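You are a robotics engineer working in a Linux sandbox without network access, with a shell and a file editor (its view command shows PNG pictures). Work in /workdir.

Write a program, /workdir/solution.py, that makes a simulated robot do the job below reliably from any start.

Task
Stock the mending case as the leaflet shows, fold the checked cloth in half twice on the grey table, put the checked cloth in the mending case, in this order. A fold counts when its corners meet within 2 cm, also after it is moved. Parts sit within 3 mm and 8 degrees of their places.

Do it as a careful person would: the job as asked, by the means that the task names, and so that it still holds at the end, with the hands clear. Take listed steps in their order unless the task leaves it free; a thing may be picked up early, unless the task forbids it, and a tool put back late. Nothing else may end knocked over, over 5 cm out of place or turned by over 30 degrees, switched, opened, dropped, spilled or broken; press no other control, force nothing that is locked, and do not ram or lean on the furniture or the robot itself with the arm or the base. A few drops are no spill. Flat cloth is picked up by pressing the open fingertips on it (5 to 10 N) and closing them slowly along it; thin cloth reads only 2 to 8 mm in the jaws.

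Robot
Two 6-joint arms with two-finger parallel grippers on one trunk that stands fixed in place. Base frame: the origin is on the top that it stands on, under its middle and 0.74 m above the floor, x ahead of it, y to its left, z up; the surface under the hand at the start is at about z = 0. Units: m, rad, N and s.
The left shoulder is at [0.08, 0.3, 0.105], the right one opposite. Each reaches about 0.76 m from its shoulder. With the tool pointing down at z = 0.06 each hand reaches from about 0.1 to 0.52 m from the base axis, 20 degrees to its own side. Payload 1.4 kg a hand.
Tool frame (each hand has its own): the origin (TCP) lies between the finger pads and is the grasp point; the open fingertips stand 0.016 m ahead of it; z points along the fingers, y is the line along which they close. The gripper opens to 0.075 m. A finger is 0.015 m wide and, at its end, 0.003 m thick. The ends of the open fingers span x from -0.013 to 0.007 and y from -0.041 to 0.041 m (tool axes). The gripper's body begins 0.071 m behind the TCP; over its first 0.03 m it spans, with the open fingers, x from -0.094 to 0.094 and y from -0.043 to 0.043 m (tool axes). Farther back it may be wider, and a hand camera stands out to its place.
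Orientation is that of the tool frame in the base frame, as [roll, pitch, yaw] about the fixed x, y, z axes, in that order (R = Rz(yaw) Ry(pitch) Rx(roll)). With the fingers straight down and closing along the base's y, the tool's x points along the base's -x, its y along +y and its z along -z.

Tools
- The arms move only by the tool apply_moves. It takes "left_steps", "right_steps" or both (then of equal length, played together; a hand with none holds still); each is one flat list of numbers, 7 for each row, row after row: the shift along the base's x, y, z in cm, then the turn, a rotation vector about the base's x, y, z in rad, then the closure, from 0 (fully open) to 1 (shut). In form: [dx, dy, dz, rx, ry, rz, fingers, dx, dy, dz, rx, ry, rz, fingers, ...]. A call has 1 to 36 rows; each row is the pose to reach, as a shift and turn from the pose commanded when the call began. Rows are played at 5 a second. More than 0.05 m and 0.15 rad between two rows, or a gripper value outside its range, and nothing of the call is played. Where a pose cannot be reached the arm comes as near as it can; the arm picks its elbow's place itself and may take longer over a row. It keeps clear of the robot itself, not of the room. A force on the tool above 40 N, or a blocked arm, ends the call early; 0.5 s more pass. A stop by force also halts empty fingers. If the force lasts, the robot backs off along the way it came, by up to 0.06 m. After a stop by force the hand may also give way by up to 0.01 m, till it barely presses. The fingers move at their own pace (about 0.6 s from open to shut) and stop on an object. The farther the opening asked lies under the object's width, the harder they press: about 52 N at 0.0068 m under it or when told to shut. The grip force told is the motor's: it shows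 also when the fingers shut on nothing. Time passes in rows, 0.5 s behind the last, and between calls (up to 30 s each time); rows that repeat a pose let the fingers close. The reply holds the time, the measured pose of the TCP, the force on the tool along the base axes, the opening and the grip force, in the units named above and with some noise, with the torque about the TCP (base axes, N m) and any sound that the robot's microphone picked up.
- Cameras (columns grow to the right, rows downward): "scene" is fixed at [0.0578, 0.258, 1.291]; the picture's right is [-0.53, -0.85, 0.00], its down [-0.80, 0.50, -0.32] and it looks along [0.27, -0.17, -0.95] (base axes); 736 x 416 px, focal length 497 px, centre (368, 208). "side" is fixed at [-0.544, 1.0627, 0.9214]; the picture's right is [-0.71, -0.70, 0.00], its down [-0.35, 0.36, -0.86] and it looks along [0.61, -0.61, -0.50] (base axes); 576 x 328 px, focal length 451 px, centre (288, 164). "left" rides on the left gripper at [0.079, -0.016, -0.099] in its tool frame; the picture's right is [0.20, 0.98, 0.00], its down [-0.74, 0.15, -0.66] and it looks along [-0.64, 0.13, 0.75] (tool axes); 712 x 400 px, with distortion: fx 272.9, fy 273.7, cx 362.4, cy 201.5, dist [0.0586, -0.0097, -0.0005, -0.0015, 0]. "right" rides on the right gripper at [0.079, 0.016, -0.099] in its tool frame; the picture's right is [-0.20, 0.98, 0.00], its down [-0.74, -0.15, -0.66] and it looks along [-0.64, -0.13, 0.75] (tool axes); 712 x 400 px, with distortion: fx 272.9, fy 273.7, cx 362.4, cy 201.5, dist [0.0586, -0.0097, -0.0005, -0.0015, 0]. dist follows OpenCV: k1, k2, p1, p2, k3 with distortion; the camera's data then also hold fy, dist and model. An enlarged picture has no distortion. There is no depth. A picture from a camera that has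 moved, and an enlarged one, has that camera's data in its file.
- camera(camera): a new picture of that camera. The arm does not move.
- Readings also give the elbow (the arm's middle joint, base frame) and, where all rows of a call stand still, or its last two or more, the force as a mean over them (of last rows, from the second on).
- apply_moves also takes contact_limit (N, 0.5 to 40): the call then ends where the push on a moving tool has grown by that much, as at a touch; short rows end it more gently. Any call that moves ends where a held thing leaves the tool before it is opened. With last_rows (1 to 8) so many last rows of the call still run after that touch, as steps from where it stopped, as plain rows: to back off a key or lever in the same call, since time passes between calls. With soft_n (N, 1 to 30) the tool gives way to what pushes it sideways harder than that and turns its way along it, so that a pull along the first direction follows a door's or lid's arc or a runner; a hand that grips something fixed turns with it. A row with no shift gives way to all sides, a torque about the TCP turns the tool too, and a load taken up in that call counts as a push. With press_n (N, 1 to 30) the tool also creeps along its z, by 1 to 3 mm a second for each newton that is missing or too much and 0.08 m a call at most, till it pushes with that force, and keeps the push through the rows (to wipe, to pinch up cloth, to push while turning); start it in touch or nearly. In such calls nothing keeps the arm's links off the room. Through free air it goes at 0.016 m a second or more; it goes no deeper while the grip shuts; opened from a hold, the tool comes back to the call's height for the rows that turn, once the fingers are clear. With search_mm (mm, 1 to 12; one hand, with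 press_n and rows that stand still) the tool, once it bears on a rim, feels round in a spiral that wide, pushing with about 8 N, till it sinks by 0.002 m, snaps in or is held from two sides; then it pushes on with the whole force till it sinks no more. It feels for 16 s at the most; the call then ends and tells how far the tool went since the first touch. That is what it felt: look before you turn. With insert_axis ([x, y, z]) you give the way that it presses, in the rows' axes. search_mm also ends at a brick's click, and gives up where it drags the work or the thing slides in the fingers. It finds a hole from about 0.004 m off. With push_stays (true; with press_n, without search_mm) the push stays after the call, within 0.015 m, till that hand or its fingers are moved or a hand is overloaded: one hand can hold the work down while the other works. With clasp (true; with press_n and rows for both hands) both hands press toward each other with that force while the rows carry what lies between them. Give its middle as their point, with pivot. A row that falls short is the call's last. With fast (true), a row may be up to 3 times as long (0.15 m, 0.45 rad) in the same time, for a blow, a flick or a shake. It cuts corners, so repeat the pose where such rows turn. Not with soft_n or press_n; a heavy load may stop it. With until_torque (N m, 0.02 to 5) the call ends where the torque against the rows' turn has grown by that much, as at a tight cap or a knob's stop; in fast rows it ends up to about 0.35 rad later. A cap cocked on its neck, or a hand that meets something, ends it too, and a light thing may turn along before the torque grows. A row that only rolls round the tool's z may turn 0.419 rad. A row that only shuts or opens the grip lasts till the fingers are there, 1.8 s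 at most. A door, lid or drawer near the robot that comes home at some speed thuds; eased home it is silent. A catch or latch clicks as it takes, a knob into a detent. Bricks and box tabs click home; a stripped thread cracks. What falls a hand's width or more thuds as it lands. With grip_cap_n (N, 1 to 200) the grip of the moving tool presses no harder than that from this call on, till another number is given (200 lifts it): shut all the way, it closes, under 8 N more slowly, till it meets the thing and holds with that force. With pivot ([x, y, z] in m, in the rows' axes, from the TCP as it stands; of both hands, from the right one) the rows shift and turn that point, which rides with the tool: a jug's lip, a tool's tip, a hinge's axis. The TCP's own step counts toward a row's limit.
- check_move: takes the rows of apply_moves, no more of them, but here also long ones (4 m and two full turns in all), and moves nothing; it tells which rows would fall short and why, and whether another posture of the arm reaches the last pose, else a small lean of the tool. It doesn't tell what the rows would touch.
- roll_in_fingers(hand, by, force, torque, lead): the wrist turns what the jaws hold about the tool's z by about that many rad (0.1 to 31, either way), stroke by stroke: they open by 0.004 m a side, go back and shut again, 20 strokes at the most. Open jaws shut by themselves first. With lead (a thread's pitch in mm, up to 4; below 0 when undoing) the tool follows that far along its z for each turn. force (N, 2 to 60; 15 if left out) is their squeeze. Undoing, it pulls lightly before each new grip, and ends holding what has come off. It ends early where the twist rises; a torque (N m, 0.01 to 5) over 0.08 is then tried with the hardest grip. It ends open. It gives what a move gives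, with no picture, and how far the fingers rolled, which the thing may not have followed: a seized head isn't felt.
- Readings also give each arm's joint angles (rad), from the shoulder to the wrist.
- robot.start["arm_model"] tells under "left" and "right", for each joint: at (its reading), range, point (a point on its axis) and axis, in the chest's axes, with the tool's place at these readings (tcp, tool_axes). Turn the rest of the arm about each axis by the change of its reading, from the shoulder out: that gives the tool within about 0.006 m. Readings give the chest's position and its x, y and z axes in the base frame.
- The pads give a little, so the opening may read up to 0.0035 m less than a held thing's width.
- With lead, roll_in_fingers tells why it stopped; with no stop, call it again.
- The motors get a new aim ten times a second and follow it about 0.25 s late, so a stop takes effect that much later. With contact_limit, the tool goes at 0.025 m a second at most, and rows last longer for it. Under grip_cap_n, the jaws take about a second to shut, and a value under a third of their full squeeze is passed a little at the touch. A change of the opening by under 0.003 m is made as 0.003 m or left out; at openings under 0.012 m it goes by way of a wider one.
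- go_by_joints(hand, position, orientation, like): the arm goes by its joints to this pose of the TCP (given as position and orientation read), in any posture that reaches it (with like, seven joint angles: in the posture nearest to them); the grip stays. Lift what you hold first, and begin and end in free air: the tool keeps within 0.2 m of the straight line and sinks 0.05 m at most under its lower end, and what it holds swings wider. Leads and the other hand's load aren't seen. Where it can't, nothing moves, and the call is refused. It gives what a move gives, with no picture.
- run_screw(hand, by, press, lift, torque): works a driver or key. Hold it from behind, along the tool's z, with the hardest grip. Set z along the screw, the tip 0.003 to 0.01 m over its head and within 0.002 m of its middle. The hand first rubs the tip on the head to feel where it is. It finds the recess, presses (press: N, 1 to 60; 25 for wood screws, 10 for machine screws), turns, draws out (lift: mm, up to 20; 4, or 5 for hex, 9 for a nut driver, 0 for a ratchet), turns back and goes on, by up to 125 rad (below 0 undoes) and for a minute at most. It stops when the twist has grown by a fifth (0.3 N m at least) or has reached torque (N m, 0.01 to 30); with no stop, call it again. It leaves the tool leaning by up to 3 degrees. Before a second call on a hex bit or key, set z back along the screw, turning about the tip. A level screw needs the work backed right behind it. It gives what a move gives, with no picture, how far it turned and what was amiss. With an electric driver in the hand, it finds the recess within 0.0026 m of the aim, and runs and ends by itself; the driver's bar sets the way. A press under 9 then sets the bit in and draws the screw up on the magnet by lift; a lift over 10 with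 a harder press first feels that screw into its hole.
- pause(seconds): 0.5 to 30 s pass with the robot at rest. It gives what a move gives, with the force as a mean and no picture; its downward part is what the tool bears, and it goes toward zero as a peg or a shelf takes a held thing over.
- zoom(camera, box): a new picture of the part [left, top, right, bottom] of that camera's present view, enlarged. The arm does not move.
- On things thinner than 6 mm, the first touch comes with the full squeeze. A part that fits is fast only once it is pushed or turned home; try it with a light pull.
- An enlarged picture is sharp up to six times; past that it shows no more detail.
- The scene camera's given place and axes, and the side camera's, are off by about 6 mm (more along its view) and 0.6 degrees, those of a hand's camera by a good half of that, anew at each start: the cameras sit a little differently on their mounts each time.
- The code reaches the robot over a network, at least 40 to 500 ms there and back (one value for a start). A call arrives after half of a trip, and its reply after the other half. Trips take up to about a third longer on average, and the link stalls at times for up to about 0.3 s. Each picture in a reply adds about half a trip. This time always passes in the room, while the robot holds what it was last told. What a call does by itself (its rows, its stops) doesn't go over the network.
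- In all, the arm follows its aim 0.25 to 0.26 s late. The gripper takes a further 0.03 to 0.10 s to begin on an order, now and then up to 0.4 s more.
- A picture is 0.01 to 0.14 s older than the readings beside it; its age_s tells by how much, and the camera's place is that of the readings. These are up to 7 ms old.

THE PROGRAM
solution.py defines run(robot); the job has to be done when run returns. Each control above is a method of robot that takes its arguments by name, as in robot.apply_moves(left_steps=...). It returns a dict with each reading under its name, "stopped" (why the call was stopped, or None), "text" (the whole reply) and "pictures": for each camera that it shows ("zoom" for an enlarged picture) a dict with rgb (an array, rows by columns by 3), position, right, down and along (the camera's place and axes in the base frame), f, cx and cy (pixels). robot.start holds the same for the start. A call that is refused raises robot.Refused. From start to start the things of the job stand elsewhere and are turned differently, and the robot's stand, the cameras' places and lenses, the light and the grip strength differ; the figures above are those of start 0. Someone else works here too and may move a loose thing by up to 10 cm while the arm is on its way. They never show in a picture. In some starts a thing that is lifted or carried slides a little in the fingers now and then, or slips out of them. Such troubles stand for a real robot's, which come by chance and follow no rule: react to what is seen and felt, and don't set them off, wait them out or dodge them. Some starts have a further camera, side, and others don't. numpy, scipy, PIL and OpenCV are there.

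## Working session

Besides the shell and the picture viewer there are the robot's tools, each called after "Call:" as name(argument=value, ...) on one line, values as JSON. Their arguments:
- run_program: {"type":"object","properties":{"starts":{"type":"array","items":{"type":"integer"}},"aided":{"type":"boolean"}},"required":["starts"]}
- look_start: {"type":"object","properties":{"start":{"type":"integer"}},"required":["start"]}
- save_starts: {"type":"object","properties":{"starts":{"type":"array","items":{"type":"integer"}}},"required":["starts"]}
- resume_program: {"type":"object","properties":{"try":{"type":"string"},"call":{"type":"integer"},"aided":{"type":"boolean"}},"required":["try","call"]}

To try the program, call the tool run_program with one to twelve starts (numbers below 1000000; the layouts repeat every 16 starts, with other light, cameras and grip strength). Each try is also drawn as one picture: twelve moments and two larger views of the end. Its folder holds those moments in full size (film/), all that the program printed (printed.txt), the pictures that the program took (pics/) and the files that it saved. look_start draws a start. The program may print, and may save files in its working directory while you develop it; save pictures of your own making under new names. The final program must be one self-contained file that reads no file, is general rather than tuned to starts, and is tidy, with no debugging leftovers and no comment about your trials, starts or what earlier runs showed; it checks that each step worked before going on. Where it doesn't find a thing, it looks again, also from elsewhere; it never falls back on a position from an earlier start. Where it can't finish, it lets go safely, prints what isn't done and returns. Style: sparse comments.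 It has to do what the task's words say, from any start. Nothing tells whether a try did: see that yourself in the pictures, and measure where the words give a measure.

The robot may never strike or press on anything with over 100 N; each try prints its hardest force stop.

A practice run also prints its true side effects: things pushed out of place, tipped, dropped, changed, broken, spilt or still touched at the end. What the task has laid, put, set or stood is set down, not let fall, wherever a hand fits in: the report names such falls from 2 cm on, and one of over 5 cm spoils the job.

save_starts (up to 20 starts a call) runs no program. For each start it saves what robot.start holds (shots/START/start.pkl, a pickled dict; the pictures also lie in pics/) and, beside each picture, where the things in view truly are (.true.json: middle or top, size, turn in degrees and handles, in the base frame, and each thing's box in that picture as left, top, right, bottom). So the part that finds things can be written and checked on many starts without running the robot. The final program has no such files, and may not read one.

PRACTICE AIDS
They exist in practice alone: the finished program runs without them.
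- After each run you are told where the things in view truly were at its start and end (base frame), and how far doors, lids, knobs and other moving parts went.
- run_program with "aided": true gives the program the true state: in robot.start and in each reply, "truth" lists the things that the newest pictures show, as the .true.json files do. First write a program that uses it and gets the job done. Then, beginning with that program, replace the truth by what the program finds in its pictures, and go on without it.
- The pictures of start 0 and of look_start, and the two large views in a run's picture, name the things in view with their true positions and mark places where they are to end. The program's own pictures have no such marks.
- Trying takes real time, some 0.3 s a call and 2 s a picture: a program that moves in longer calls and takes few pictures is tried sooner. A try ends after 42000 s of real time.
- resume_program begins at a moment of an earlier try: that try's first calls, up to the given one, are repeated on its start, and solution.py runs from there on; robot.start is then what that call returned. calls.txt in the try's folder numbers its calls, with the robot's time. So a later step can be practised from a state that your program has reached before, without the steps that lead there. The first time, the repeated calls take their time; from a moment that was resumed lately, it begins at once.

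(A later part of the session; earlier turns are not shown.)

Call:
run_program(starts=[0,13,29,6,45,61,2,77,93,9,109,125], aided=true)

```text
start 0: the program ran to its end; ended at 526 s after 257 calls; force stops 0; side effects: none; picture: runs/145_start0/film.png
truly, at the start (base frame, m): cotton spool middle [0.608, -0.289, 0.017], turned -85.0 degrees; cotton spool middle [0.57, -0.341, 0.017], turned -99.0 degrees; cotton spool middle [0.171, -0.197, 0.017], turned 55.0 degrees; cotton spool middle [0.337, -0.315, 0.017], turned 88.0 degrees; cotton spool middle [0.617, -0.213, 0.017], turned -111.0 degrees; pin pot middle [0.293, -0.381, 0.013], turned 149.0 degrees; thimble middle [0.333, -0.47, 0.011], turned -112.0 degrees; needle tube middle [0.398, -0.299, 0.031], turned 33.0 degrees; tape measure middle [0.475, -0.467, 0.008], turned -158.0 degrees; checked cloth middle [0.386, 0.232, 0.001], its own corners [[0.227, 0.417, 0.002], [0.205, 0.084, 0.001], [0.536, 0.055, 0.001], [0.559, 0.388, 0.001]], 100% lying open; grey table top [0.348, 0.08, 0.0], turned -90.0 degrees; mending case top [0.441, -0.142, 0.005], turned -90.0 degrees; mending case middle [0.398, -0.142, 0.017], turned -90.0 degrees; mending kit leaflet middle [0.647, 0.203, 0.143], turned -90.0 degrees
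truly, at the end (base frame, m): cotton spool middle [0.608, -0.289, 0.017], turned -85.0 degrees; cotton spool middle [0.57, -0.341, 0.017], turned -99.0 degrees; cotton spool middle [0.171, -0.197, 0.017], turned 55.0 degrees; cotton spool middle [0.337, -0.315, 0.017], turned 88.0 degrees; cotton spool middle [0.617, -0.213, 0.017], turned -111.0 degrees; pin pot middle [0.293, -0.381, 0.013], turned 149.0 degrees; needle tube middle [0.398, -0.299, 0.031], turned 33.0 degrees; tape measure middle [0.475, -0.467, 0.008], turned -158.0 degrees; checked cloth middle [0.336, 0.173, 0.006], its own corners [[0.284, 0.091, 0.011], [0.257, 0.097, 0.001], [0.249, 0.102, 0.001], [0.248, 0.101, 0.005]], 28% lying open; grey table top [0.348, 0.08, 0.0], turned -90.0 degrees; mending case top [0.441, -0.142, 0.005], turned -90.0 degrees; mending case middle [0.398, -0.142, 0.017], turned -90.0 degrees

start 13: the program ran to its end; ended at 401 s after 231 calls; force stops 0; side effects: none; picture: runs/145_start13/film.png
truly, at the start (base frame, m): cotton spool middle [0.056, -0.473, 0.017], turned -27.0 degrees; cotton spool middle [0.288, -0.62, 0.017], turned 107.0 degrees; cotton spool middle [0.468, -0.498, 0.017], turned 150.0 degrees; cotton spool middle [0.14, -0.47, 0.017], turned 128.0 degrees; cotton spool middle [0.198, -0.545, 0.017], turned -156.0 degrees; pin pot middle [0.396, -0.567, 0.013], turned 113.0 degrees; thimble middle [0.585, -0.343, 0.011], turned 150.0 degrees; needle tube middle [0.487, -0.581, 0.031], turned -117.0 degrees; tape measure middle [0.256, -0.475, 0.008], turned 70.0 degrees; checked cloth middle [0.334, 0.066, 0.001], its own corners [[0.168, 0.244, 0.002], [0.159, -0.089, 0.001], [0.491, -0.105, 0.001],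 [0.5, 0.229, 0.001]], 100% lying open; grey table top [0.298, -0.07, 0.0], turned -90.0 degrees; mending case top [0.391, -0.292, 0.005], turned -90.0 degrees; mending kit leaflet middle [0.613, 0.055, 0.143], turned -87.0 degrees
truly, at the end (base frame, m): cotton spool middle [0.056, -0.473, 0.017], turned -27.0 degrees; cotton spool middle [0.288, -0.62, 0.017], turned 107.0 degrees; cotton spool middle [0.468, -0.498, 0.017], turned 150.0 degrees; cotton spool middle [0.198, -0.545, 0.017], turned -156.0 degrees; pin pot middle [0.396, -0.567, 0.013], turned 113.0 degrees; thimble middle [0.585, -0.343, 0.011], turned 150.0 degrees; needle tube middle [0.487, -0.581, 0.031], turned -117.0 degrees; tape measure middle [0.256, -0.475, 0.008], turned 70.0 degrees; checked cloth middle [0.321, 0.1, 0.004], its own corners [[0.254, 0.014, 0.01], [0.242, 0.031, 0.001], [0.236, 0.032, 0.003], [0.233, 0.028, 0.007]], 28% lying open; grey table top [0.298, -0.07, 0.0], turned -90.0 degrees; mending case top [0.391, -0.292, 0.005], turned -90.0 degrees; mending case middle [0.348, -0.292, 0.017], turned -90.0 degrees; mending kit leaflet middle [0.613, 0.055, 0.143], turned -87.0 degrees

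start 29: the program ran to its end; ended at 365 s after 220 calls; force stops 0; side effects: none; picture: runs/145_start29/film.png
truly, at the start (base frame, m): cotton spool middle [0.056, -0.473, 0.017], turned -27.0 degrees; cotton spool middle [0.288, -0.62, 0.017], turned 107.0 degrees; cotton spool middle [0.468, -0.498, 0.017], turned 150.0 degrees; cotton spool middle [0.14, -0.47, 0.017], turned 128.0 degrees; cotton spool middle [0.198, -0.545, 0.017], turned -156.0 degrees; pin pot middle [0.396, -0.567, 0.013], turned 113.0 degrees; thimble middle [0.585, -0.343, 0.011], turned 150.0 degrees; needle tube middle [0.487, -0.581, 0.031], turned -117.0 degrees; tape measure middle [0.256, -0.475, 0.008], turned 70.0 degrees; checked cloth middle [0.334, 0.066, 0.001], its own corners [[0.168, 0.244, 0.002], [0.159, -0.089, 0.001], [0.491, -0.105, 0.001], [0.5, 0.229, 0.001]], 100% lying open; grey table top [0.298, -0.07, 0.0], turned -90.0 degrees; mending case top [0.391, -0.292, 0.005], turned -90.0 degrees; mending kit leaflet middle [0.613, 0.055, 0.143], turned -87.0 degrees
truly, at the end (base frame, m): cotton spool middle [0.056, -0.473, 0.017], turned -27.0 degrees; cotton spool middle [0.288, -0.62, 0.017], turned 107.0 degrees; cotton spool middle [0.468, -0.498, 0.017], turned 150.0 degrees; cotton spool middle [0.14, -0.47, 0.017], turned 128.0 degrees; cotton spool middle [0.198, -0.545, 0.017], turned -156.0 degrees; pin pot middle [0.396, -0.567, 0.013], turned 113.0 degrees; thimble middle [0.585, -0.343, 0.011], turned 150.0 degrees; needle tube middle [0.487, -0.581, 0.031], turned -117.0 degrees; tape measure middle [0.256, -0.475, 0.008], turned 70.0 degrees; checked cloth middle [0.312, 0.06, 0.004], its own corners [[0.231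, -0.013, 0.011], [0.228, -0.007, 0.001], [0.221, -0.007, 0.002], [0.221, -0.012, 0.009]], 28% lying open; grey table top [0.298, -0.07, 0.0], turned -90.0 degrees; mending case top [0.391, -0.292, 0.005], turned -90.0 degrees; mending case middle [0.348, -0.292, 0.017], turned -90.0 degrees; mending kit leaflet middle [0.613, 0.055, 0.143], turned -87.0 degrees

start 6: the program ran to its end; ended at 444 s after 300 calls; force stops 0; side effects: none; picture: runs/145_start6/film.png
truly, at the start (base frame, m): cotton spool middle [0.381, -0.362, 0.017], turned -148.0 degrees; cotton spool middle [0.199, -0.219, 0.017], turned 176.0 degrees; cotton spool middle [0.358, -0.48, 0.017], turned -150.0 degrees; cotton spool middle [0.137, -0.377, 0.017], turned 28.0 degrees; cotton spool middle [0.444, -0.449, 0.017], turned 179.0 degrees; pin pot middle [0.237, -0.303, 0.013], turned 19.0 degrees; thimble middle [0.129, -0.243, 0.011], turned -41.0 degrees; needle tube middle [0.496, -0.3, 0.031], turned -67.0 degrees; tape measure middle [0.555, -0.318, 0.008], turned -37.0 degrees; checked cloth middle [0.4, 0.235, 0.001], its own corners [[0.222, 0.401, 0.002], [0.237, 0.067, 0.001], [0.569, 0.076, 0.001], [0.554, 0.409, 0.001]], 100% lying open; grey table top [0.348, 0.08, 0.0], turned -90.0 degrees; mending case top [0.441, -0.142, 0.005], turned -90.0 degrees; mending case middle [0.398, -0.142, 0.017], turned -90.0 degrees; mending kit leaflet middle [0.666, 0.253, 0.143], turned -89.0 degrees
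truly, at the end (base frame, m): cotton spool middle [0.381, -0.362, 0.017], turned -148.0 degrees; cotton spool middle [0.199, -0.219, 0.017], turned 176.0 degrees; cotton spool middle [0.358, -0.48, 0.017], turned -150.0 degrees; cotton spool middle [0.137, -0.377, 0.017], turned 28.0 degrees; pin pot middle [0.237, -0.303, 0.013], turned 19.0 degrees; thimble middle [0.129, -0.243, 0.011], turned -41.0 degrees; needle tube middle [0.496, -0.3, 0.031], turned -67.0 degrees; tape measure middle [0.555, -0.318, 0.008], turned -37.0 degrees; checked cloth middle [0.315, 0.174, 0.005], its own corners [[0.241, 0.103, 0.009], [0.238, 0.109, 0.001], [0.231, 0.114, 0.001], [0.238, 0.107, 0.006]], 27% lying open; grey table top [0.348, 0.08, 0.0], turned -90.0 degrees; mending case top [0.441, -0.142, 0.005], turned -90.0 degrees; mending case middle [0.398, -0.142, 0.017], turned -90.0 degrees

start 45: the program ran to its end; ended at 325 s after 201 calls; force stops 0; side effects: none; picture: runs/145_start45/film.png
truly, at the start (base frame, m): cotton spool middle [0.056, -0.473, 0.017], turned -27.0 degrees; cotton spool middle [0.288, -0.62, 0.017], turned 107.0 degrees; cotton spool middle [0.468, -0.498, 0.017], turned 150.0 degrees; cotton spool middle [0.14, -0.47, 0.017], turned 128.0 degrees; cotton spool middle [0.198, -0.545, 0.017], turned -156.0 degrees; pin pot middle [0.396, -0.567, 0.013], turned 113.0 degrees; thimble middle [0.585, -0.343, 0.011], turned 150.0 degrees; needle tube middle [0.487, -0.581, 0.031], turned -117.0 degrees; tape measure middle [0.256, -0.475, 0.008], turned 70.0 degrees; checked cloth middle [0.334, 0.066, 0.001], its own corners [[0.168, 0.244, 0.002], [0.159, -0.089, 0.001], [0.491, -0.105, 0.001], [0.5,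 0.229, 0.001]], 100% lying open; grey table top [0.298, -0.07, 0.0], turned -90.0 degrees; mending case top [0.391, -0.292, 0.005], turned -90.0 degrees; mending kit leaflet middle [0.613, 0.055, 0.143], turned -87.0 degrees
truly, at the end (base frame, m): cotton spool middle [0.056, -0.473, 0.017], turned -27.0 degrees; cotton spool middle [0.288, -0.62, 0.017], turned 107.0 degrees; cotton spool middle [0.468, -0.498, 0.017], turned 150.0 degrees; pin pot middle [0.396, -0.567, 0.013], turned 113.0 degrees; thimble middle [0.585, -0.343, 0.011], turned 150.0 degrees; needle tube middle [0.487, -0.581, 0.031], turned -117.0 degrees; tape measure middle [0.256, -0.475, 0.008], turned 70.0 degrees; checked cloth middle [0.345, 0.083, 0.006], its own corners [[0.291, -0.004, 0.004], [0.299, -0.002, 0.001], [0.294, 0.0, 0.001], [0.297, -0.01, 0.004]], 26% lying open; grey table top [0.298, -0.07, 0.0], turned -90.0 degrees; mending case top [0.391, -0.292, 0.005], turned -90.0 degrees; mending case middle [0.348, -0.292, 0.017], turned -90.0 degrees; mending kit leaflet middle [0.613, 0.055, 0.143], turned -87.0 degrees

start 61: the program ran to its end; ended at 330 s after 200 calls; force stops 0; side effects: none; picture: runs/145_start61/film.png
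truly, at the start (base frame, m): cotton spool middle [0.056, -0.473, 0.017], turned -27.0 degrees; cotton spool middle [0.288, -0.62, 0.017], turned 107.0 degrees; cotton spool middle [0.468, -0.498, 0.017], turned 150.0 degrees; cotton spool middle [0.14, -0.47, 0.017], turned 128.0 degrees; cotton spool middle [0.198, -0.545, 0.017], turned -156.0 degrees; pin pot middle [0.396, -0.567, 0.013], turned 113.0 degrees; thimble middle [0.585, -0.343, 0.011], turned 150.0 degrees; needle tube middle [0.487, -0.581, 0.031], turned -117.0 degrees; tape measure middle [0.256, -0.475, 0.008], turned 70.0 degrees; checked cloth middle [0.334, 0.066, 0.001], its own corners [[0.168, 0.244, 0.002], [0.159, -0.089, 0.001], [0.491, -0.105, 0.001], [0.5, 0.229, 0.001]], 100% lying open; grey table top [0.298, -0.07, 0.0], turned -90.0 degrees; mending case top [0.391, -0.292, 0.005], turned -90.0 degrees; mending kit leaflet middle [0.613, 0.055, 0.143], turned -87.0 degrees
truly, at the end (base frame, m): cotton spool middle [0.056, -0.473, 0.017], turned -27.0 degrees; cotton spool middle [0.288, -0.62, 0.017], turned 107.0 degrees; cotton spool middle [0.468, -0.498, 0.017], turned 150.0 degrees; cotton spool middle [0.14, -0.47, 0.017], turned 128.0 degrees; cotton spool middle [0.198, -0.545, 0.017], turned -156.0 degrees; pin pot middle [0.396, -0.567, 0.013], turned 113.0 degrees; thimble middle [0.585, -0.343, 0.011], turned 150.0 degrees; needle tube middle [0.487, -0.581, 0.031], turned -117.0 degrees; tape measure middle [0.256, -0.475, 0.008], turned 70.0 degrees; checked cloth middle [0.355, 0.082, 0.005], its own corners [[0.297, -0.004, 0.004], [0.299, 0.001, 0.001], [0.294, 0.002, 0.001], [0.292, 0.001, 0.002]], 26% lying open; grey table top [0.298, -0.07, 0.0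], turned -90.0 degrees; mending case top [0.391, -0.292, 0.005], turned -90.0 degrees; mending case middle [0.348, -0.292, 0.017], turned -90.0 degrees; mending kit leaflet middle [0.613, 0.055, 0.143], turned -87.0 degrees

start 2: the program ran to its end; ended at 370 s after 225 calls; force stops 0; side effects: none; picture: runs/145_start2/film.png
truly, at the start (base frame, m): cotton spool middle [0.306, -0.59, 0.017], turned 42.0 degrees; cotton spool middle [0.118, -0.582, 0.017], turned -128.0 degrees; cotton spool middle [0.396, -0.587, 0.017], turned -150.0 degrees; cotton spool middle [-0.015, -0.398, 0.017], turned 23.0 degrees; cotton spool middle [0.114, -0.524, 0.017], turned 66.0 degrees; pin pot middle [0.403, -0.642, 0.013], turned 72.0 degrees; thimble middle [0.24, -0.616, 0.011], turned 137.0 degrees; needle tube middle [0.537, -0.478, 0.031], turned -17.0 degrees; tape measure middle [0.127, -0.659, 0.008], turned 171.0 degrees; checked cloth middle [0.277, -0.04, 0.001], its own corners [[0.059, 0.07, 0.002], [0.166, -0.246, 0.001], [0.483, -0.146, 0.001], [0.377, 0.17, 0.001]], 100% lying open; grey table top [0.298, -0.17, 0.0], turned -90.0 degrees; mending case top [0.391, -0.392, 0.005], turned -90.0 degrees; mending case middle [0.348, -0.392, 0.017], turned -90.0 degrees; mending kit leaflet middle [0.613, -0.023, 0.143], turned -88.0 degrees
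truly, at the end (base frame, m): cotton spool middle [0.306, -0.59, 0.017], turned 42.0 degrees; cotton spool middle [0.118, -0.582, 0.017], turned -128.0 degrees; cotton spool middle [0.396, -0.587, 0.017], turned -150.0 degrees; cotton spool middle [-0.015, -0.398, 0.017], turned 23.0 degrees; cotton spool middle [0.114, -0.524, 0.017], turned 66.0 degrees; pin pot middle [0.403, -0.642, 0.013], turned 72.0 degrees; thimble middle [0.24, -0.616, 0.011], turned 137.0 degrees; needle tube middle [0.537, -0.478, 0.031], turned -17.0 degrees; tape measure middle [0.127, -0.659, 0.008], turned 171.0 degrees; checked cloth middle [0.338, 0.02, 0.005], its own corners [[0.275, -0.071, 0.009], [0.271, -0.063, 0.001], [0.261, -0.06, 0.001], [0.285, -0.068, 0.003]], 27% lying open; grey table top [0.298, -0.17, 0.0], turned -90.0 degrees; mending case top [0.391, -0.392, 0.005], turned -90.0 degrees; mending case middle [0.348, -0.392, 0.017], turned -90.0 degrees; mending kit leaflet middle [0.613, -0.023, 0.143], turned -88.0 degrees

start 77: the program ran to its end; ended at 307 s after 198 calls; force stops 0; side effects: none; picture: runs/145_start77/film.png
truly, at the start (base frame, m): cotton spool middle [0.056, -0.473, 0.017], turned -27.0 degrees; cotton spool middle [0.288, -0.62, 0.017], turned 107.0 degrees; cotton spool middle [0.468, -0.498, 0.017], turned 150.0 degrees; cotton spool middle [0.14, -0.47, 0.017], turned 128.0 degrees; cotton spool middle [0.198, -0.545, 0.017], turned -156.0 degrees; pin pot middle [0.396, -0.567, 0.013], turned 113.0 degrees; thimble middle [0.585, -0.343, 0.011], turned 150.0 degrees; needle tube middle [0.487, -0.581, 0.031], turned -117.0 degrees; tape measure middle [0.256, -0.475, 0.008], turned 70.0 degrees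; checked cloth middle [0.334, 0.066, 0.001], its own corners [[0.168, 0.244, 0.002], [0.159, -0.089, 0.001], [0.491, -0.105, 0.001], [0.5, 0.229, 0.001]], 100% lying open; grey table top [0.298, -0.07, 0.0], turned -90.0 degrees; mending case top [0.391, -0.292, 0.005], turned -90.0 degrees; mending kit leaflet middle [0.613, 0.055, 0.143], turned -87.0 degrees
truly, at the end (base frame, m): cotton spool middle [0.056, -0.473, 0.017], turned -27.0 degrees; cotton spool middle [0.288, -0.62, 0.017], turned 107.0 degrees; cotton spool middle [0.468, -0.498, 0.017], turned 150.0 degrees; cotton spool middle [0.198, -0.545, 0.017], turned -156.0 degrees; pin pot middle [0.396, -0.567, 0.013], turned 113.0 degrees; thimble middle [0.585, -0.343, 0.011], turned 150.0 degrees; needle tube middle [0.487, -0.581, 0.031], turned -117.0 degrees; tape measure middle [0.256, -0.475, 0.008], turned 70.0 degrees; checked cloth middle [0.335, 0.07, 0.005], its own corners [[0.28, -0.023, 0.009], [0.278, -0.019, 0.001], [0.272, -0.023, 0.003], [0.271, -0.025, 0.007]], 28% lying open; grey table top [0.298, -0.07, 0.0], turned -90.0 degrees; mending case top [0.391, -0.292, 0.005], turned -90.0 degrees; mending case middle [0.348, -0.292, 0.017], turned -90.0 degrees; mending kit leaflet middle [0.613, 0.055, 0.143], turned -87.0 degrees

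start 93: the program ran to its end; ended at 319 s after 203 calls; force stops 0; side effects: none; picture: runs/145_start93/film.png
truly, at the start (base frame, m): cotton spool middle [0.056, -0.473, 0.017], turned -27.0 degrees; cotton spool middle [0.288, -0.62, 0.017], turned 107.0 degrees; cotton spool middle [0.468, -0.498, 0.017], turned 150.0 degrees; cotton spool middle [0.14, -0.47, 0.017], turned 128.0 degrees; cotton spool middle [0.198, -0.545, 0.017], turned -156.0 degrees; pin pot middle [0.396, -0.567, 0.013], turned 113.0 degrees; thimble middle [0.585, -0.343, 0.011], turned 150.0 degrees; needle tube middle [0.487, -0.581, 0.031], turned -117.0 degrees; tape measure middle [0.256, -0.475, 0.008], turned 70.0 degrees; checked cloth middle [0.334, 0.066, 0.001], its own corners [[0.168, 0.244, 0.002], [0.159, -0.089, 0.001], [0.491, -0.105, 0.001], [0.5, 0.229, 0.001]], 100% lying open; grey table top [0.298, -0.07, 0.0], turned -90.0 degrees; mending case top [0.391, -0.292, 0.005], turned -90.0 degrees; mending kit leaflet middle [0.613, 0.055, 0.143], turned -87.0 degrees
truly, at the end (base frame, m): cotton spool middle [0.056, -0.473, 0.017], turned -27.0 degrees; cotton spool middle [0.288, -0.62, 0.017], turned 107.0 degrees; cotton spool middle [0.468, -0.498, 0.017], turned 150.0 degrees; cotton spool middle [0.14, -0.47, 0.017], turned 128.0 degrees; cotton spool middle [0.198, -0.545, 0.017], turned -156.0 degrees; pin pot middle [0.396, -0.567, 0.013], turned 113.0 degrees; thimble middle [0.585, -0.343, 0.011], turned 150.0 degrees; needle tube middle [0.487, -0.581, 0.031], turned -117.0 degrees; tape measure middle [0.256, -0.475, 0.008], turned 70.0 degrees; checked cloth middle [0.341, 0.076, 0.005], its own corners [[0.276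, -0.009, 0.009], [0.274, -0.007, 0.001], [0.271, -0.011, 0.002], [0.266, -0.01, 0.01]], 27% lying open; grey table top [0.298, -0.07, 0.0], turned -90.0 degrees; mending case top [0.391, -0.292, 0.005], turned -90.0 degrees; mending case middle [0.348, -0.292, 0.017], turned -90.0 degrees; mending kit leaflet middle [0.613, 0.055, 0.143], turned -87.0 degrees

start 9: the program ran to its end; ended at 354 s after 195 calls; force stops 0; side effects: none; picture: runs/145_start9/film.png
truly, at the start (base frame, m): cotton spool middle [0.367, -0.557, 0.017], turned -92.0 degrees; cotton spool middle [0.422, -0.606, 0.017], turned 103.0 degrees; cotton spool middle [0.454, -0.67, 0.017], turned 170.0 degrees; cotton spool middle [0.14, -0.508, 0.017], turned 2.0 degrees; cotton spool middle [0.188, -0.489, 0.017], turned 12.0 degrees; pin pot middle [0.661, -0.443, 0.013], turned 84.0 degrees; thimble middle [0.395, -0.515, 0.011], turned 91.0 degrees; needle tube middle [0.45, -0.559, 0.031], turned -173.0 degrees; tape measure middle [0.298, -0.525, 0.008], turned -175.0 degrees; checked cloth middle [0.336, 0.042, 0.001], its own corners [[0.105, 0.118, 0.002], [0.256, -0.179, 0.001], [0.555, -0.034, 0.001], [0.404, 0.264, 0.001]], 100% lying open; grey table top [0.348, -0.12, 0.0], turned -90.0 degrees; mending case top [0.441, -0.342, 0.005], turned -90.0 degrees; mending kit leaflet middle [0.66, 0.069, 0.143], turned -92.0 degrees; mending case middle [0.398, -0.342, 0.017], turned -90.0 degrees
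truly, at the end (base frame, m): cotton spool middle [0.367, -0.557, 0.017], turned -92.0 degrees; cotton spool middle [0.422, -0.606, 0.017], turned 103.0 degrees; cotton spool middle [0.454, -0.67, 0.017], turned 170.0 degrees; cotton spool middle [0.14, -0.508, 0.017], turned 2.0 degrees; cotton spool middle [0.188, -0.489, 0.017], turned 12.0 degrees; pin pot middle [0.661, -0.443, 0.013], turned 84.0 degrees; thimble middle [0.395, -0.515, 0.011], turned 91.0 degrees; needle tube middle [0.45, -0.559, 0.031], turned -173.0 degrees; tape measure middle [0.298, -0.525, 0.008], turned -175.0 degrees; checked cloth middle [0.367, 0.049, 0.005], its own corners [[0.303, -0.039, 0.007], [0.314, -0.033, 0.001], [0.307, -0.033, 0.001], [0.309, -0.035, 0.004]], 27% lying open; grey table top [0.348, -0.12, 0.0], turned -90.0 degrees; mending case top [0.441, -0.342, 0.005], turned -90.0 degrees; mending case middle [0.398, -0.342, 0.017], turned -90.0 degrees; mending kit leaflet middle [0.66, 0.069, 0.143], turned -92.0 degrees

start 109: the program ran to its end; ended at 359 s after 228 calls; force stops 0; side effects: none; picture: runs/145_start109/film.png
truly, at the start (base frame, m): cotton spool middle [0.056, -0.473, 0.017], turned -27.0 degrees; cotton spool middle [0.288, -0.62, 0.017], turned 107.0 degrees; cotton spool middle [0.468, -0.498, 0.017], turned 150.0 degrees; cotton spool middle [0.14, -0.47, 0.017], turned 128.0 degrees; cotton spool middle [0.198, -0.545, 0.017], turned -156.0 degrees; pin pot middle [0.396, -0.567, 0.013], turned 113.0 degrees; thimble middle [0.585, -0.343, 0.011], turned 150.0 degrees; needle tube middle [0.487, -0.581, 0.031], turned -117.0 degrees; tape measure middle [0.256, -0.475, 0.008], turned 70.0 degrees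; checked cloth middle [0.334, 0.066, 0.001], its own corners [[0.168, 0.244, 0.002], [0.159, -0.089, 0.001], [0.491, -0.105, 0.001], [0.5, 0.229, 0.001]], 100% lying open; grey table top [0.298, -0.07, 0.0], turned -90.0 degrees; mending case top [0.391, -0.292, 0.005], turned -90.0 degrees; mending kit leaflet middle [0.613, 0.055, 0.143], turned -87.0 degrees
truly, at the end (base frame, m): cotton spool middle [0.056, -0.473, 0.017], turned -27.0 degrees; cotton spool middle [0.288, -0.62, 0.017], turned 107.0 degrees; cotton spool middle [0.468, -0.498, 0.017], turned 150.0 degrees; cotton spool middle [0.14, -0.47, 0.017], turned 128.0 degrees; cotton spool middle [0.198, -0.545, 0.017], turned -156.0 degrees; pin pot middle [0.396, -0.567, 0.013], turned 113.0 degrees; thimble middle [0.585, -0.343, 0.011], turned 150.0 degrees; needle tube middle [0.487, -0.581, 0.031], turned -117.0 degrees; tape measure middle [0.256, -0.475, 0.008], turned 70.0 degrees; checked cloth middle [0.346, 0.075, 0.005], its own corners [[0.287, -0.014, 0.007], [0.297, -0.013, 0.001], [0.291, -0.019, 0.002], [0.292, -0.018, 0.006]], 27% lying open; grey table top [0.298, -0.07, 0.0], turned -90.0 degrees; mending case top [0.391, -0.292, 0.005], turned -90.0 degrees; mending case middle [0.348, -0.292, 0.017], turned -90.0 degrees; mending kit leaflet middle [0.613, 0.055, 0.143], turned -87.0 degrees

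start 125: the program ran to its end; ended at 362 s after 230 calls; force stops 0; side effects: none; picture: runs/145_start125/film.png
truly, at the start (base frame, m): cotton spool middle [0.056, -0.473, 0.017], turned -27.0 degrees; cotton spool middle [0.288, -0.62, 0.017], turned 107.0 degrees; cotton spool middle [0.468, -0.498, 0.017], turned 150.0 degrees; cotton spool middle [0.14, -0.47, 0.017], turned 128.0 degrees; cotton spool middle [0.198, -0.545, 0.017], turned -156.0 degrees; pin pot middle [0.396, -0.567, 0.013], turned 113.0 degrees; thimble middle [0.585, -0.343, 0.011], turned 150.0 degrees; needle tube middle [0.487, -0.581, 0.031], turned -117.0 degrees; tape measure middle [0.256, -0.475, 0.008], turned 70.0 degrees; checked cloth middle [0.334, 0.066, 0.001], its own corners [[0.168, 0.244, 0.002], [0.159, -0.089, 0.001], [0.491, -0.105, 0.001], [0.5, 0.229, 0.001]], 100% lying open; grey table top [0.298, -0.07, 0.0], turned -90.0 degrees; mending case top [0.391, -0.292, 0.005], turned -90.0 degrees; mending kit leaflet middle [0.613, 0.055, 0.143], turned -87.0 degrees; mending case middle [0.348, -0.292, 0.017], turned -90.0 degrees
truly, at the end (base frame, m): cotton spool middle [0.056, -0.473, 0.017], turned -27.0 degrees; cotton spool middle [0.288, -0.62, 0.017], turned 107.0 degrees; cotton spool middle [0.468, -0.498, 0.017], turned 150.0 degrees; cotton spool middle [0.14, -0.47, 0.017], turned 128.0 degrees; cotton spool middle [0.198, -0.545, 0.017], turned -156.0 degrees; pin pot middle [0.396, -0.567, 0.013], turned 113.0 degrees; thimble middle [0.585, -0.343, 0.011], turned 150.0 degrees; needle tube middle [0.487, -0.581, 0.031], turned -117.0 degrees; tape measure middle [0.256, -0.475, 0.008], turned 70.0 degrees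; checked cloth middle [0.333, 0.07, 0.006], its own corners [[0.281, -0.021, 0.009], [0.281, -0.021, 0.001], [0.276, -0.024, 0.002], [0.281, -0.026, 0.009]], 27% lying open; grey table top [0.298, -0.07, 0.0], turned -90.0 degrees; mending case top [0.391, -0.292, 0.005], turned -90.0 degrees; mending case middle [0.348, -0.292, 0.017], turned -90.0 degrees; mending kit leaflet middle [0.613, 0.055, 0.143], turned -87.0 degrees
```

```bash
cd /workdir; cat > g1 <<'E'
for r in runs/$1*; do echo "== ${r#runs/} $(grep VAR $r/log.txt | cut -d' ' -f5-| tr -d "'")"; grep -E ' (G|STOP|CRASH|TROUBLE) ' $r/log.txt | cut -d' ' -f5- | sed 's/ 1:[-0-9,]*//' | tr '\n' ';' | cut -c1-${2:-400}; done
E
chmod +x g1; ./g1 145
```

```text
== 145_start0 {angle: 0, outer: 0.002, span: 0.03, close: 0.6}
start 0:33,0,15 3:-4,2,6 M40;inch -16,-0 0:33,-2,15 3:-4,1,4 M40;inch -16,1 0:30,-3,15 3:-4,2,3 M37;inch -16,1 0:29,-3,15 3:-4,2,4 M37;crimp 0:30,-6,9 3:-4,2,4 M36;stopped in row 12 (left hand): the held thing left the tool; the commanded pose is now the measured one;crimp 0:31,-9,10 3:-5,2,4 M38;
== 145_start109 {angle: 0.78, outer: 0.009, span: 0.045, close: 0.55}
start 0:-7,5,8 3:-4,-0,8 M13;inch 7,-5 0:-6,4,7 3:-3,-0,7 M11;inch 6,-4 0:-5,4,8 3:-3,-0,8 M11;inch 5,-4 0:-5,4,8 3:-3,-1,8 M11;crimp 0:-7,2,6 3:-2,-2,6 M12;crimp 0:-7,2,6 3:-2,-2,5 M12;
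== 145_start125 {angle: 0.78, outer: 0.009, span: 0.045, close: 0.55}
start 0:5,8,10 3:2,0,13 M16;inch -5,-8 0:4,8,9 3:1,0,13 M15;inch -4,-8 0:2,8,9 3:1,0,12 M14;inch -2,-8 0:2,7,10 3:2,-1,12 M13;crimp 0:2,5,8 3:3,-2,9 M11;crimp 0:2,2,7 3:3,-3,7 M9;
== 145_start13 {angle: 0, outer: 0.002, span: 0.03, close: 0.6}
start 0:9,-9,8 3:-4,-3,6 M18;inch -9,9 0:11,-13,7 3:-5,-3,6 M21;inch -10,12 0:12,-14,7 3:-4,-2,6 M22;inch -10,12 0:12,-15,7 3:-4,-2,6 M23;crimp 0:13,-17,7 3:-4,-3,7 M24;crimp 0:15,-17,8 3:-6,-4,5 M26;
== 145_start2 {angle: 0, outer: 0.005, span: 0.042, close: 0.55}
start 0:4,-5,14 3:5,-4,9 M18;inch -4,5 0:5,-7,15 3:5,-4,8 M20;inch -5,7 0:5,-7,10 3:5,-4,7 M17;inch -5,7 0:4,-8,10 3:6,-5,6 M17;crimp 0:7,-8,9 3:12,-6,5 M19;crimp 0:9,-9,8 3:19,-6,2 M25;
== 145_start29 {angle: 0, outer: 0.002, span: 0.03, close: 0.6}
start 0:2,-5,11 3:-4,-3,10 M14;inch -2,5 0:2,-5,11 3:-4,-3,10 M14;inch -2,5 0:1,-4,11 3:-3,-4,10 M13;stopped in row 12 (left hand): the held thing left the tool; the commanded pose is now the measured one;crimp 0:4,-6,8 3:-3,-5,7 M12;crimp 0:6,-6,10 3:-4,-5,8 M15;
== 145_start45 {angle: 0.78, outer: 0.004, span: 0.04, close: 0.6}
start 0:-2,1,9 3:-2,-6,9 M12;crimp 0:-7,-2,8 3:-3,-7,5 M13;crimp 0:-6,-3,3 3:0,-9,3 M11;
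== 145_start6 {angle: 0.78, outer: 0.004, span: 0.04, close: 0.6}
start 0:11,-6,15 3:8,0,15 M23;inch -11,6 0:12,-7,15 3:7,0,15 M24;inch -12,7 0:10,-6,15 3:7,-1,15 M22;inch -10,6 0:9,-6,13 3:6,-1,13 M20;crimp 0:6,-10,13 3:5,-3,11 M20;crimp 0:6,-9,8 3:3,-5,5 M17;
== 145_start61 {angle: 0.78, outer: 0.004, span: 0.04, close: 0.6}
start 0:3,-1,9 3:-1,-0,7 M10;crimp 0:0,-3,8 3:-4,0,4 M9;crimp 0:1,-5,3 3:-4,-1,1 M7;
== 145_start77 {angle: 0, outer: 0.005, span: 0.042, close: 0.55}
start 0:0,2,14 3:-2,-2,8 M14;crimp 0:5,0,8 3:-3,-3,6 M11;crimp 0:5,-2,7 3:-4,-4,5 M11;
== 145_start9 {angle: 0.78, outer: 0.009, span: 0.045, close: 0.55}
start 0:-0,-0,10 3:-0,-3,8 M11;crimp 0:-4,-4,8 3:-1,-4,4 M12;crimp 0:-7,-6,6 3:-1,-2,3 M14;
== 145_start93 {angle: 0, outer: 0.005, span: 0.042, close: 0.55}
start 0:2,-1,10 3:-6,-1,10 M13;crimp 0:2,0,8 3:-7,-1,10 M14;crimp 0:3,0,8 3:-6,-1,8 M12;
```

```bash
cd /workdir
cat devlib.py; sed -n 1,75p src/2_vision.py; cat > t71.py <<'E'
from devlib import *
ims=[]
for d in ('145_start0','145_start13','145_start2'):
    V=runviews(d); tcase=truecase(int(d.split('start')[1])%16)
    cor=lambda m:apply(m['case']@inverse(tcase),[c for c in m['truth'] if 'own_corners' in c][0]['own_corners'])
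    m=[m for m in V if m['camera']=='scene' and 'survey' in m['who']][0]; v=load(m); C=cor(m)
    s=np.linspace(-.05,1.05,550); P=C[0]+s[:,None,None]*(C[1]-C[0])+s[None,:,None]*(C[3]-C[0])
    uv=v.project(P).astype(np.float32); ims.append(cv2.remap(bgr(v),uv[...,0],uv[...,1],cv2.INTER_LINEAR)); print(norm(C-np.roll(C,1,0)))
cv2.imwrite('v/a.png',np.hstack(ims))
E
python3 t71.py
```

```text
import glob,pickle,json,sys,time
from mont import mont
def dev(*a,level=1,**k):
    if level<=VERB: print(*[np.round(x,4) if isinstance(x,(np.ndarray,float,np.floating)) else x for x in a])
VERB=1
for f in sorted(glob.glob('/workdir/src/[0-9]*.py')): exec(compile(open(f).read(),f,'exec'))
np.set_printoptions(precision=4,suppress=True,linewidth=200)
def picframe(p): return pose(p['position'],Rotation.from_matrix(np.array([p['right'],p['down'],p['along']]).T).as_matrix())
def shot(i,name='scene'):
    p=pickle.load(open(f'/workdir/shots/{i}/start.pkl','rb'))['pictures'][name]; rgb=p['rgb']
    if 'dist' in p:
        K=np.array([[p['f'],0,p['cx']-.5],[0,p['fy'],p['cy']-.5],[0,0,1]]); K2=K.copy(); K2[1,1]=p['f']; rgb=cv2.undistort(rgb,K,p['dist'],None,K2)
    return View(rgb,p['f'],(p['cx'],p['cy']),picframe(p),tint(grey_of(rgb))-TABLE_TINT)
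def truth(i):
    T={}
    for j in range(i%16,36,16):
      for f in glob.glob(f'/workdir/shots/{j}/pics/*.true.json'):
        for t in json.load(open(f))['things']: T[(t['name'],tuple(t.get('centre',t.get('top'))))]=t
    return list(T.values())
def bgr(v): return np.ascontiguousarray(v.rgb[...,::-1].astype(np.uint8))
def dots(im,uv,col=(0,255,0),r=0):
    for u,v in uv.reshape(-1,2):
        if 0<=u<im.shape[1]-1 and 0<=v<im.shape[0]-1: cv2.circle(im,(int(round(u)),int(round(v))),r,col,-1)
    return im
def truecase(i):
    tr=[t for t in truth(i) if t['name']=='mending case' and 'top' in t][0]['top']; return pose([tr[0]-.18,tr[1],0])
def trueparts(i):
    T=[t for t in json.load(open(f'/workdir/v/parts.json'))[str(i%16)].items()]
    return {k:np.array(v+[0.]) for k,v in T}
def fingers_in_camera(gap,mount=CAMERA):
    return [apply(inverse(mount),[[x,s*(gap/2+t),z] for x,z in FINGER for t in (0,finger_thickness(z))]) for s in (1,-1)]
def picview(f,cast=None,gap=.075):
    p=json.load(open(f[:-4]+'.json')); rgb=cv2.imread(f)[...,::-1]
    if 'dist' in p:
        K=np.array([[p['f'],0,p['cx']-.5],[0,p['fy'],p['cy']-.5],[0,0,1]]); K2=K.copy(); K2[1,1]=p['f']; rgb=cv2.undistort(rgb,K,np.array(p['dist']),None,K2)
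    return View(rgb,p['f'],(p['cx'],p['cy']),picframe(p),tint(grey_of(rgb))-TABLE_TINT if cast is None else cast,fingers_in_camera(gap) if gap is not None else ())

def runviews(run):
    """views of a run: list of dicts with .view loaded lazily"""
    d=glob.glob(f'/workdir/runs/{run}')[0]; out=[]
    with open(d+'/views.pkl','rb') as f:
        while True:
            try: out.append(pickle.load(f))
            except EOFError: break
    fs=sorted(glob.glob(d+'/pics/*_zoom.png'),key=lambda f:int(f.split('/')[-1].split('_')[0]))
    if len(fs)!=len(out): print('pictures',len(fs),'views',len(out))
    for m,f in zip(out[::-1],fs[::-1]): m['file']=f
    return out
def load(m): return View(cv2.imread(m['file'])[...,::-1],m['focal'],m['centre'],m['frame'],m['cast'],m['screens'])
def state(f):
    import io
    class U(pickle.Unpickler):
        def persistent_load(self, name): return globals()[name]
    return U(open('/workdir/runs/'+f,'rb')).load()


# ---------------------------------------------------------------- pictures

TABLE_TINT = np.array([-.015, -.07])
# log(R/G) and log(B/G) in neutral light, their tolerances, and brightness against the table
COLOURS = {
    'wood': (.26, -.43, .13, .2, .3, 2.5),
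    'pink disc': (.6, .16, .2, .16, .3, 2.5),
    'orange disc': (.58, -.7, .16, .28, .3, 2.5),
    'teal disc': (-.65, -.06, .35, .14, .2, 2),
    'brown disc': (.38, -.28, .12, .2, .15, .7),
    'grey disc': (-.02, -.02, .12, .12, .25, 1.3),
    'pink': (.52, .15, .36, .18, .15, 1.8),
    'orange': (.48, -.44, .24, .4, .15, 1.8),
    'teal': (-.52, -.02, .42, .15, .1, 1.5),
    'brown': (.17, -.13, .2, .19, .1, .75),
    'grey': (-.05, 0, .08, .09, .2, .85),
    'red': (1.15, -.15, .6, .28, .1, 2),
    'yellow': (.13, -1.25, .09, .75, .3, 2.5),
    'gold': (.23, -1.15, .13, .6, .15, 1.6),
    'green': (-.62, -.48, .4, .28, .1, 1.5),
    'white': (0, -.06, .13, .17, .9, 5),
    'clear': (0, -.05, .15, .15, .55, 5),
}


def blur(image, sigma):
    return cv2.GaussianBlur(image, (0, 0), sigma)


def lookup(image, pixels):
    spots = pixels.reshape(-1, 2).astype(np.float32)
    padded = np.vstack([spots, np.zeros((1024 - len(spots) % 1024, 2), np.float32)])
    values = cv2.remap(image, padded.reshape(-1, 1024, 2), None, cv2.INTER_LINEAR,
                       borderMode=cv2.BORDER_REPLICATE)
    return values.reshape(len(padded), -1)[:len(spots)].reshape(pixels.shape[:-1] + image.shape[2:])


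def tint(rgb):
    return np.log((rgb[..., ::2] + 3) / (rgb[..., 1:2] + 3))


def grey_of(rgb):
    """The colour of the unsaturated surroundings in a picture."""
    pixels = rgb[::4, ::4].reshape(-1, 3).astype(np.float32)
    dull = pixels[(norm(tint(pixels) - TABLE_TINT) < .27) & (pixels.mean(1) > .8 * pixels.mean())]
    return np.median(dull if len(dull) > 200 else pixels, 0)


class View:
    """A picture without distortion, and where it was taken from."""

    def __init__(self, rgb, focal, centre, frame, cast, screens=()):
        self.rgb, self.focal, self.centre = rgb.astype(np.float32), focal, np.array(centre)
        self.frame, self.cast, self.screens = frame, cast, screens
        self.size = np.array(rgb.shape[1::-1])
        self.soft = blur(self.rgb, .8)
        self.level = grey_of(self.rgb).mean()
        self.maps = {}
        hidden = np.zeros(rgb.shape[:2], np.uint8)
        for corners in screens:
            hull = cv2.convexHull(self.project(corners, np.eye(4)).round().astype(np.int32))
            cv2.fillConvexPoly(hidden, hull, 1)
        self.free = 1 - cv2.dilate(hidden, np.ones((5, 5))).astype(np.float32)
        self.free[:3] = self.free[-3:] = self.free[:, :3] = self.free[:, -3:] = 0

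    @property
    def eye(self):
        return place(self.frame)

    def project(self, points, frame=None):
        frame = self.frame if frame is None else frame
        local = (points - place(frame)) @ frame[:3, :3]
        return self.centre - .5 + self.focal * local[..., :2] / np.maximum(local[..., 2:], .005)
[0.3333 0.3337 0.3323 0.3338]
[0.3323 0.3331 0.3324 0.3341]
[0.3334 0.3336 0.3324 0.3333]
```

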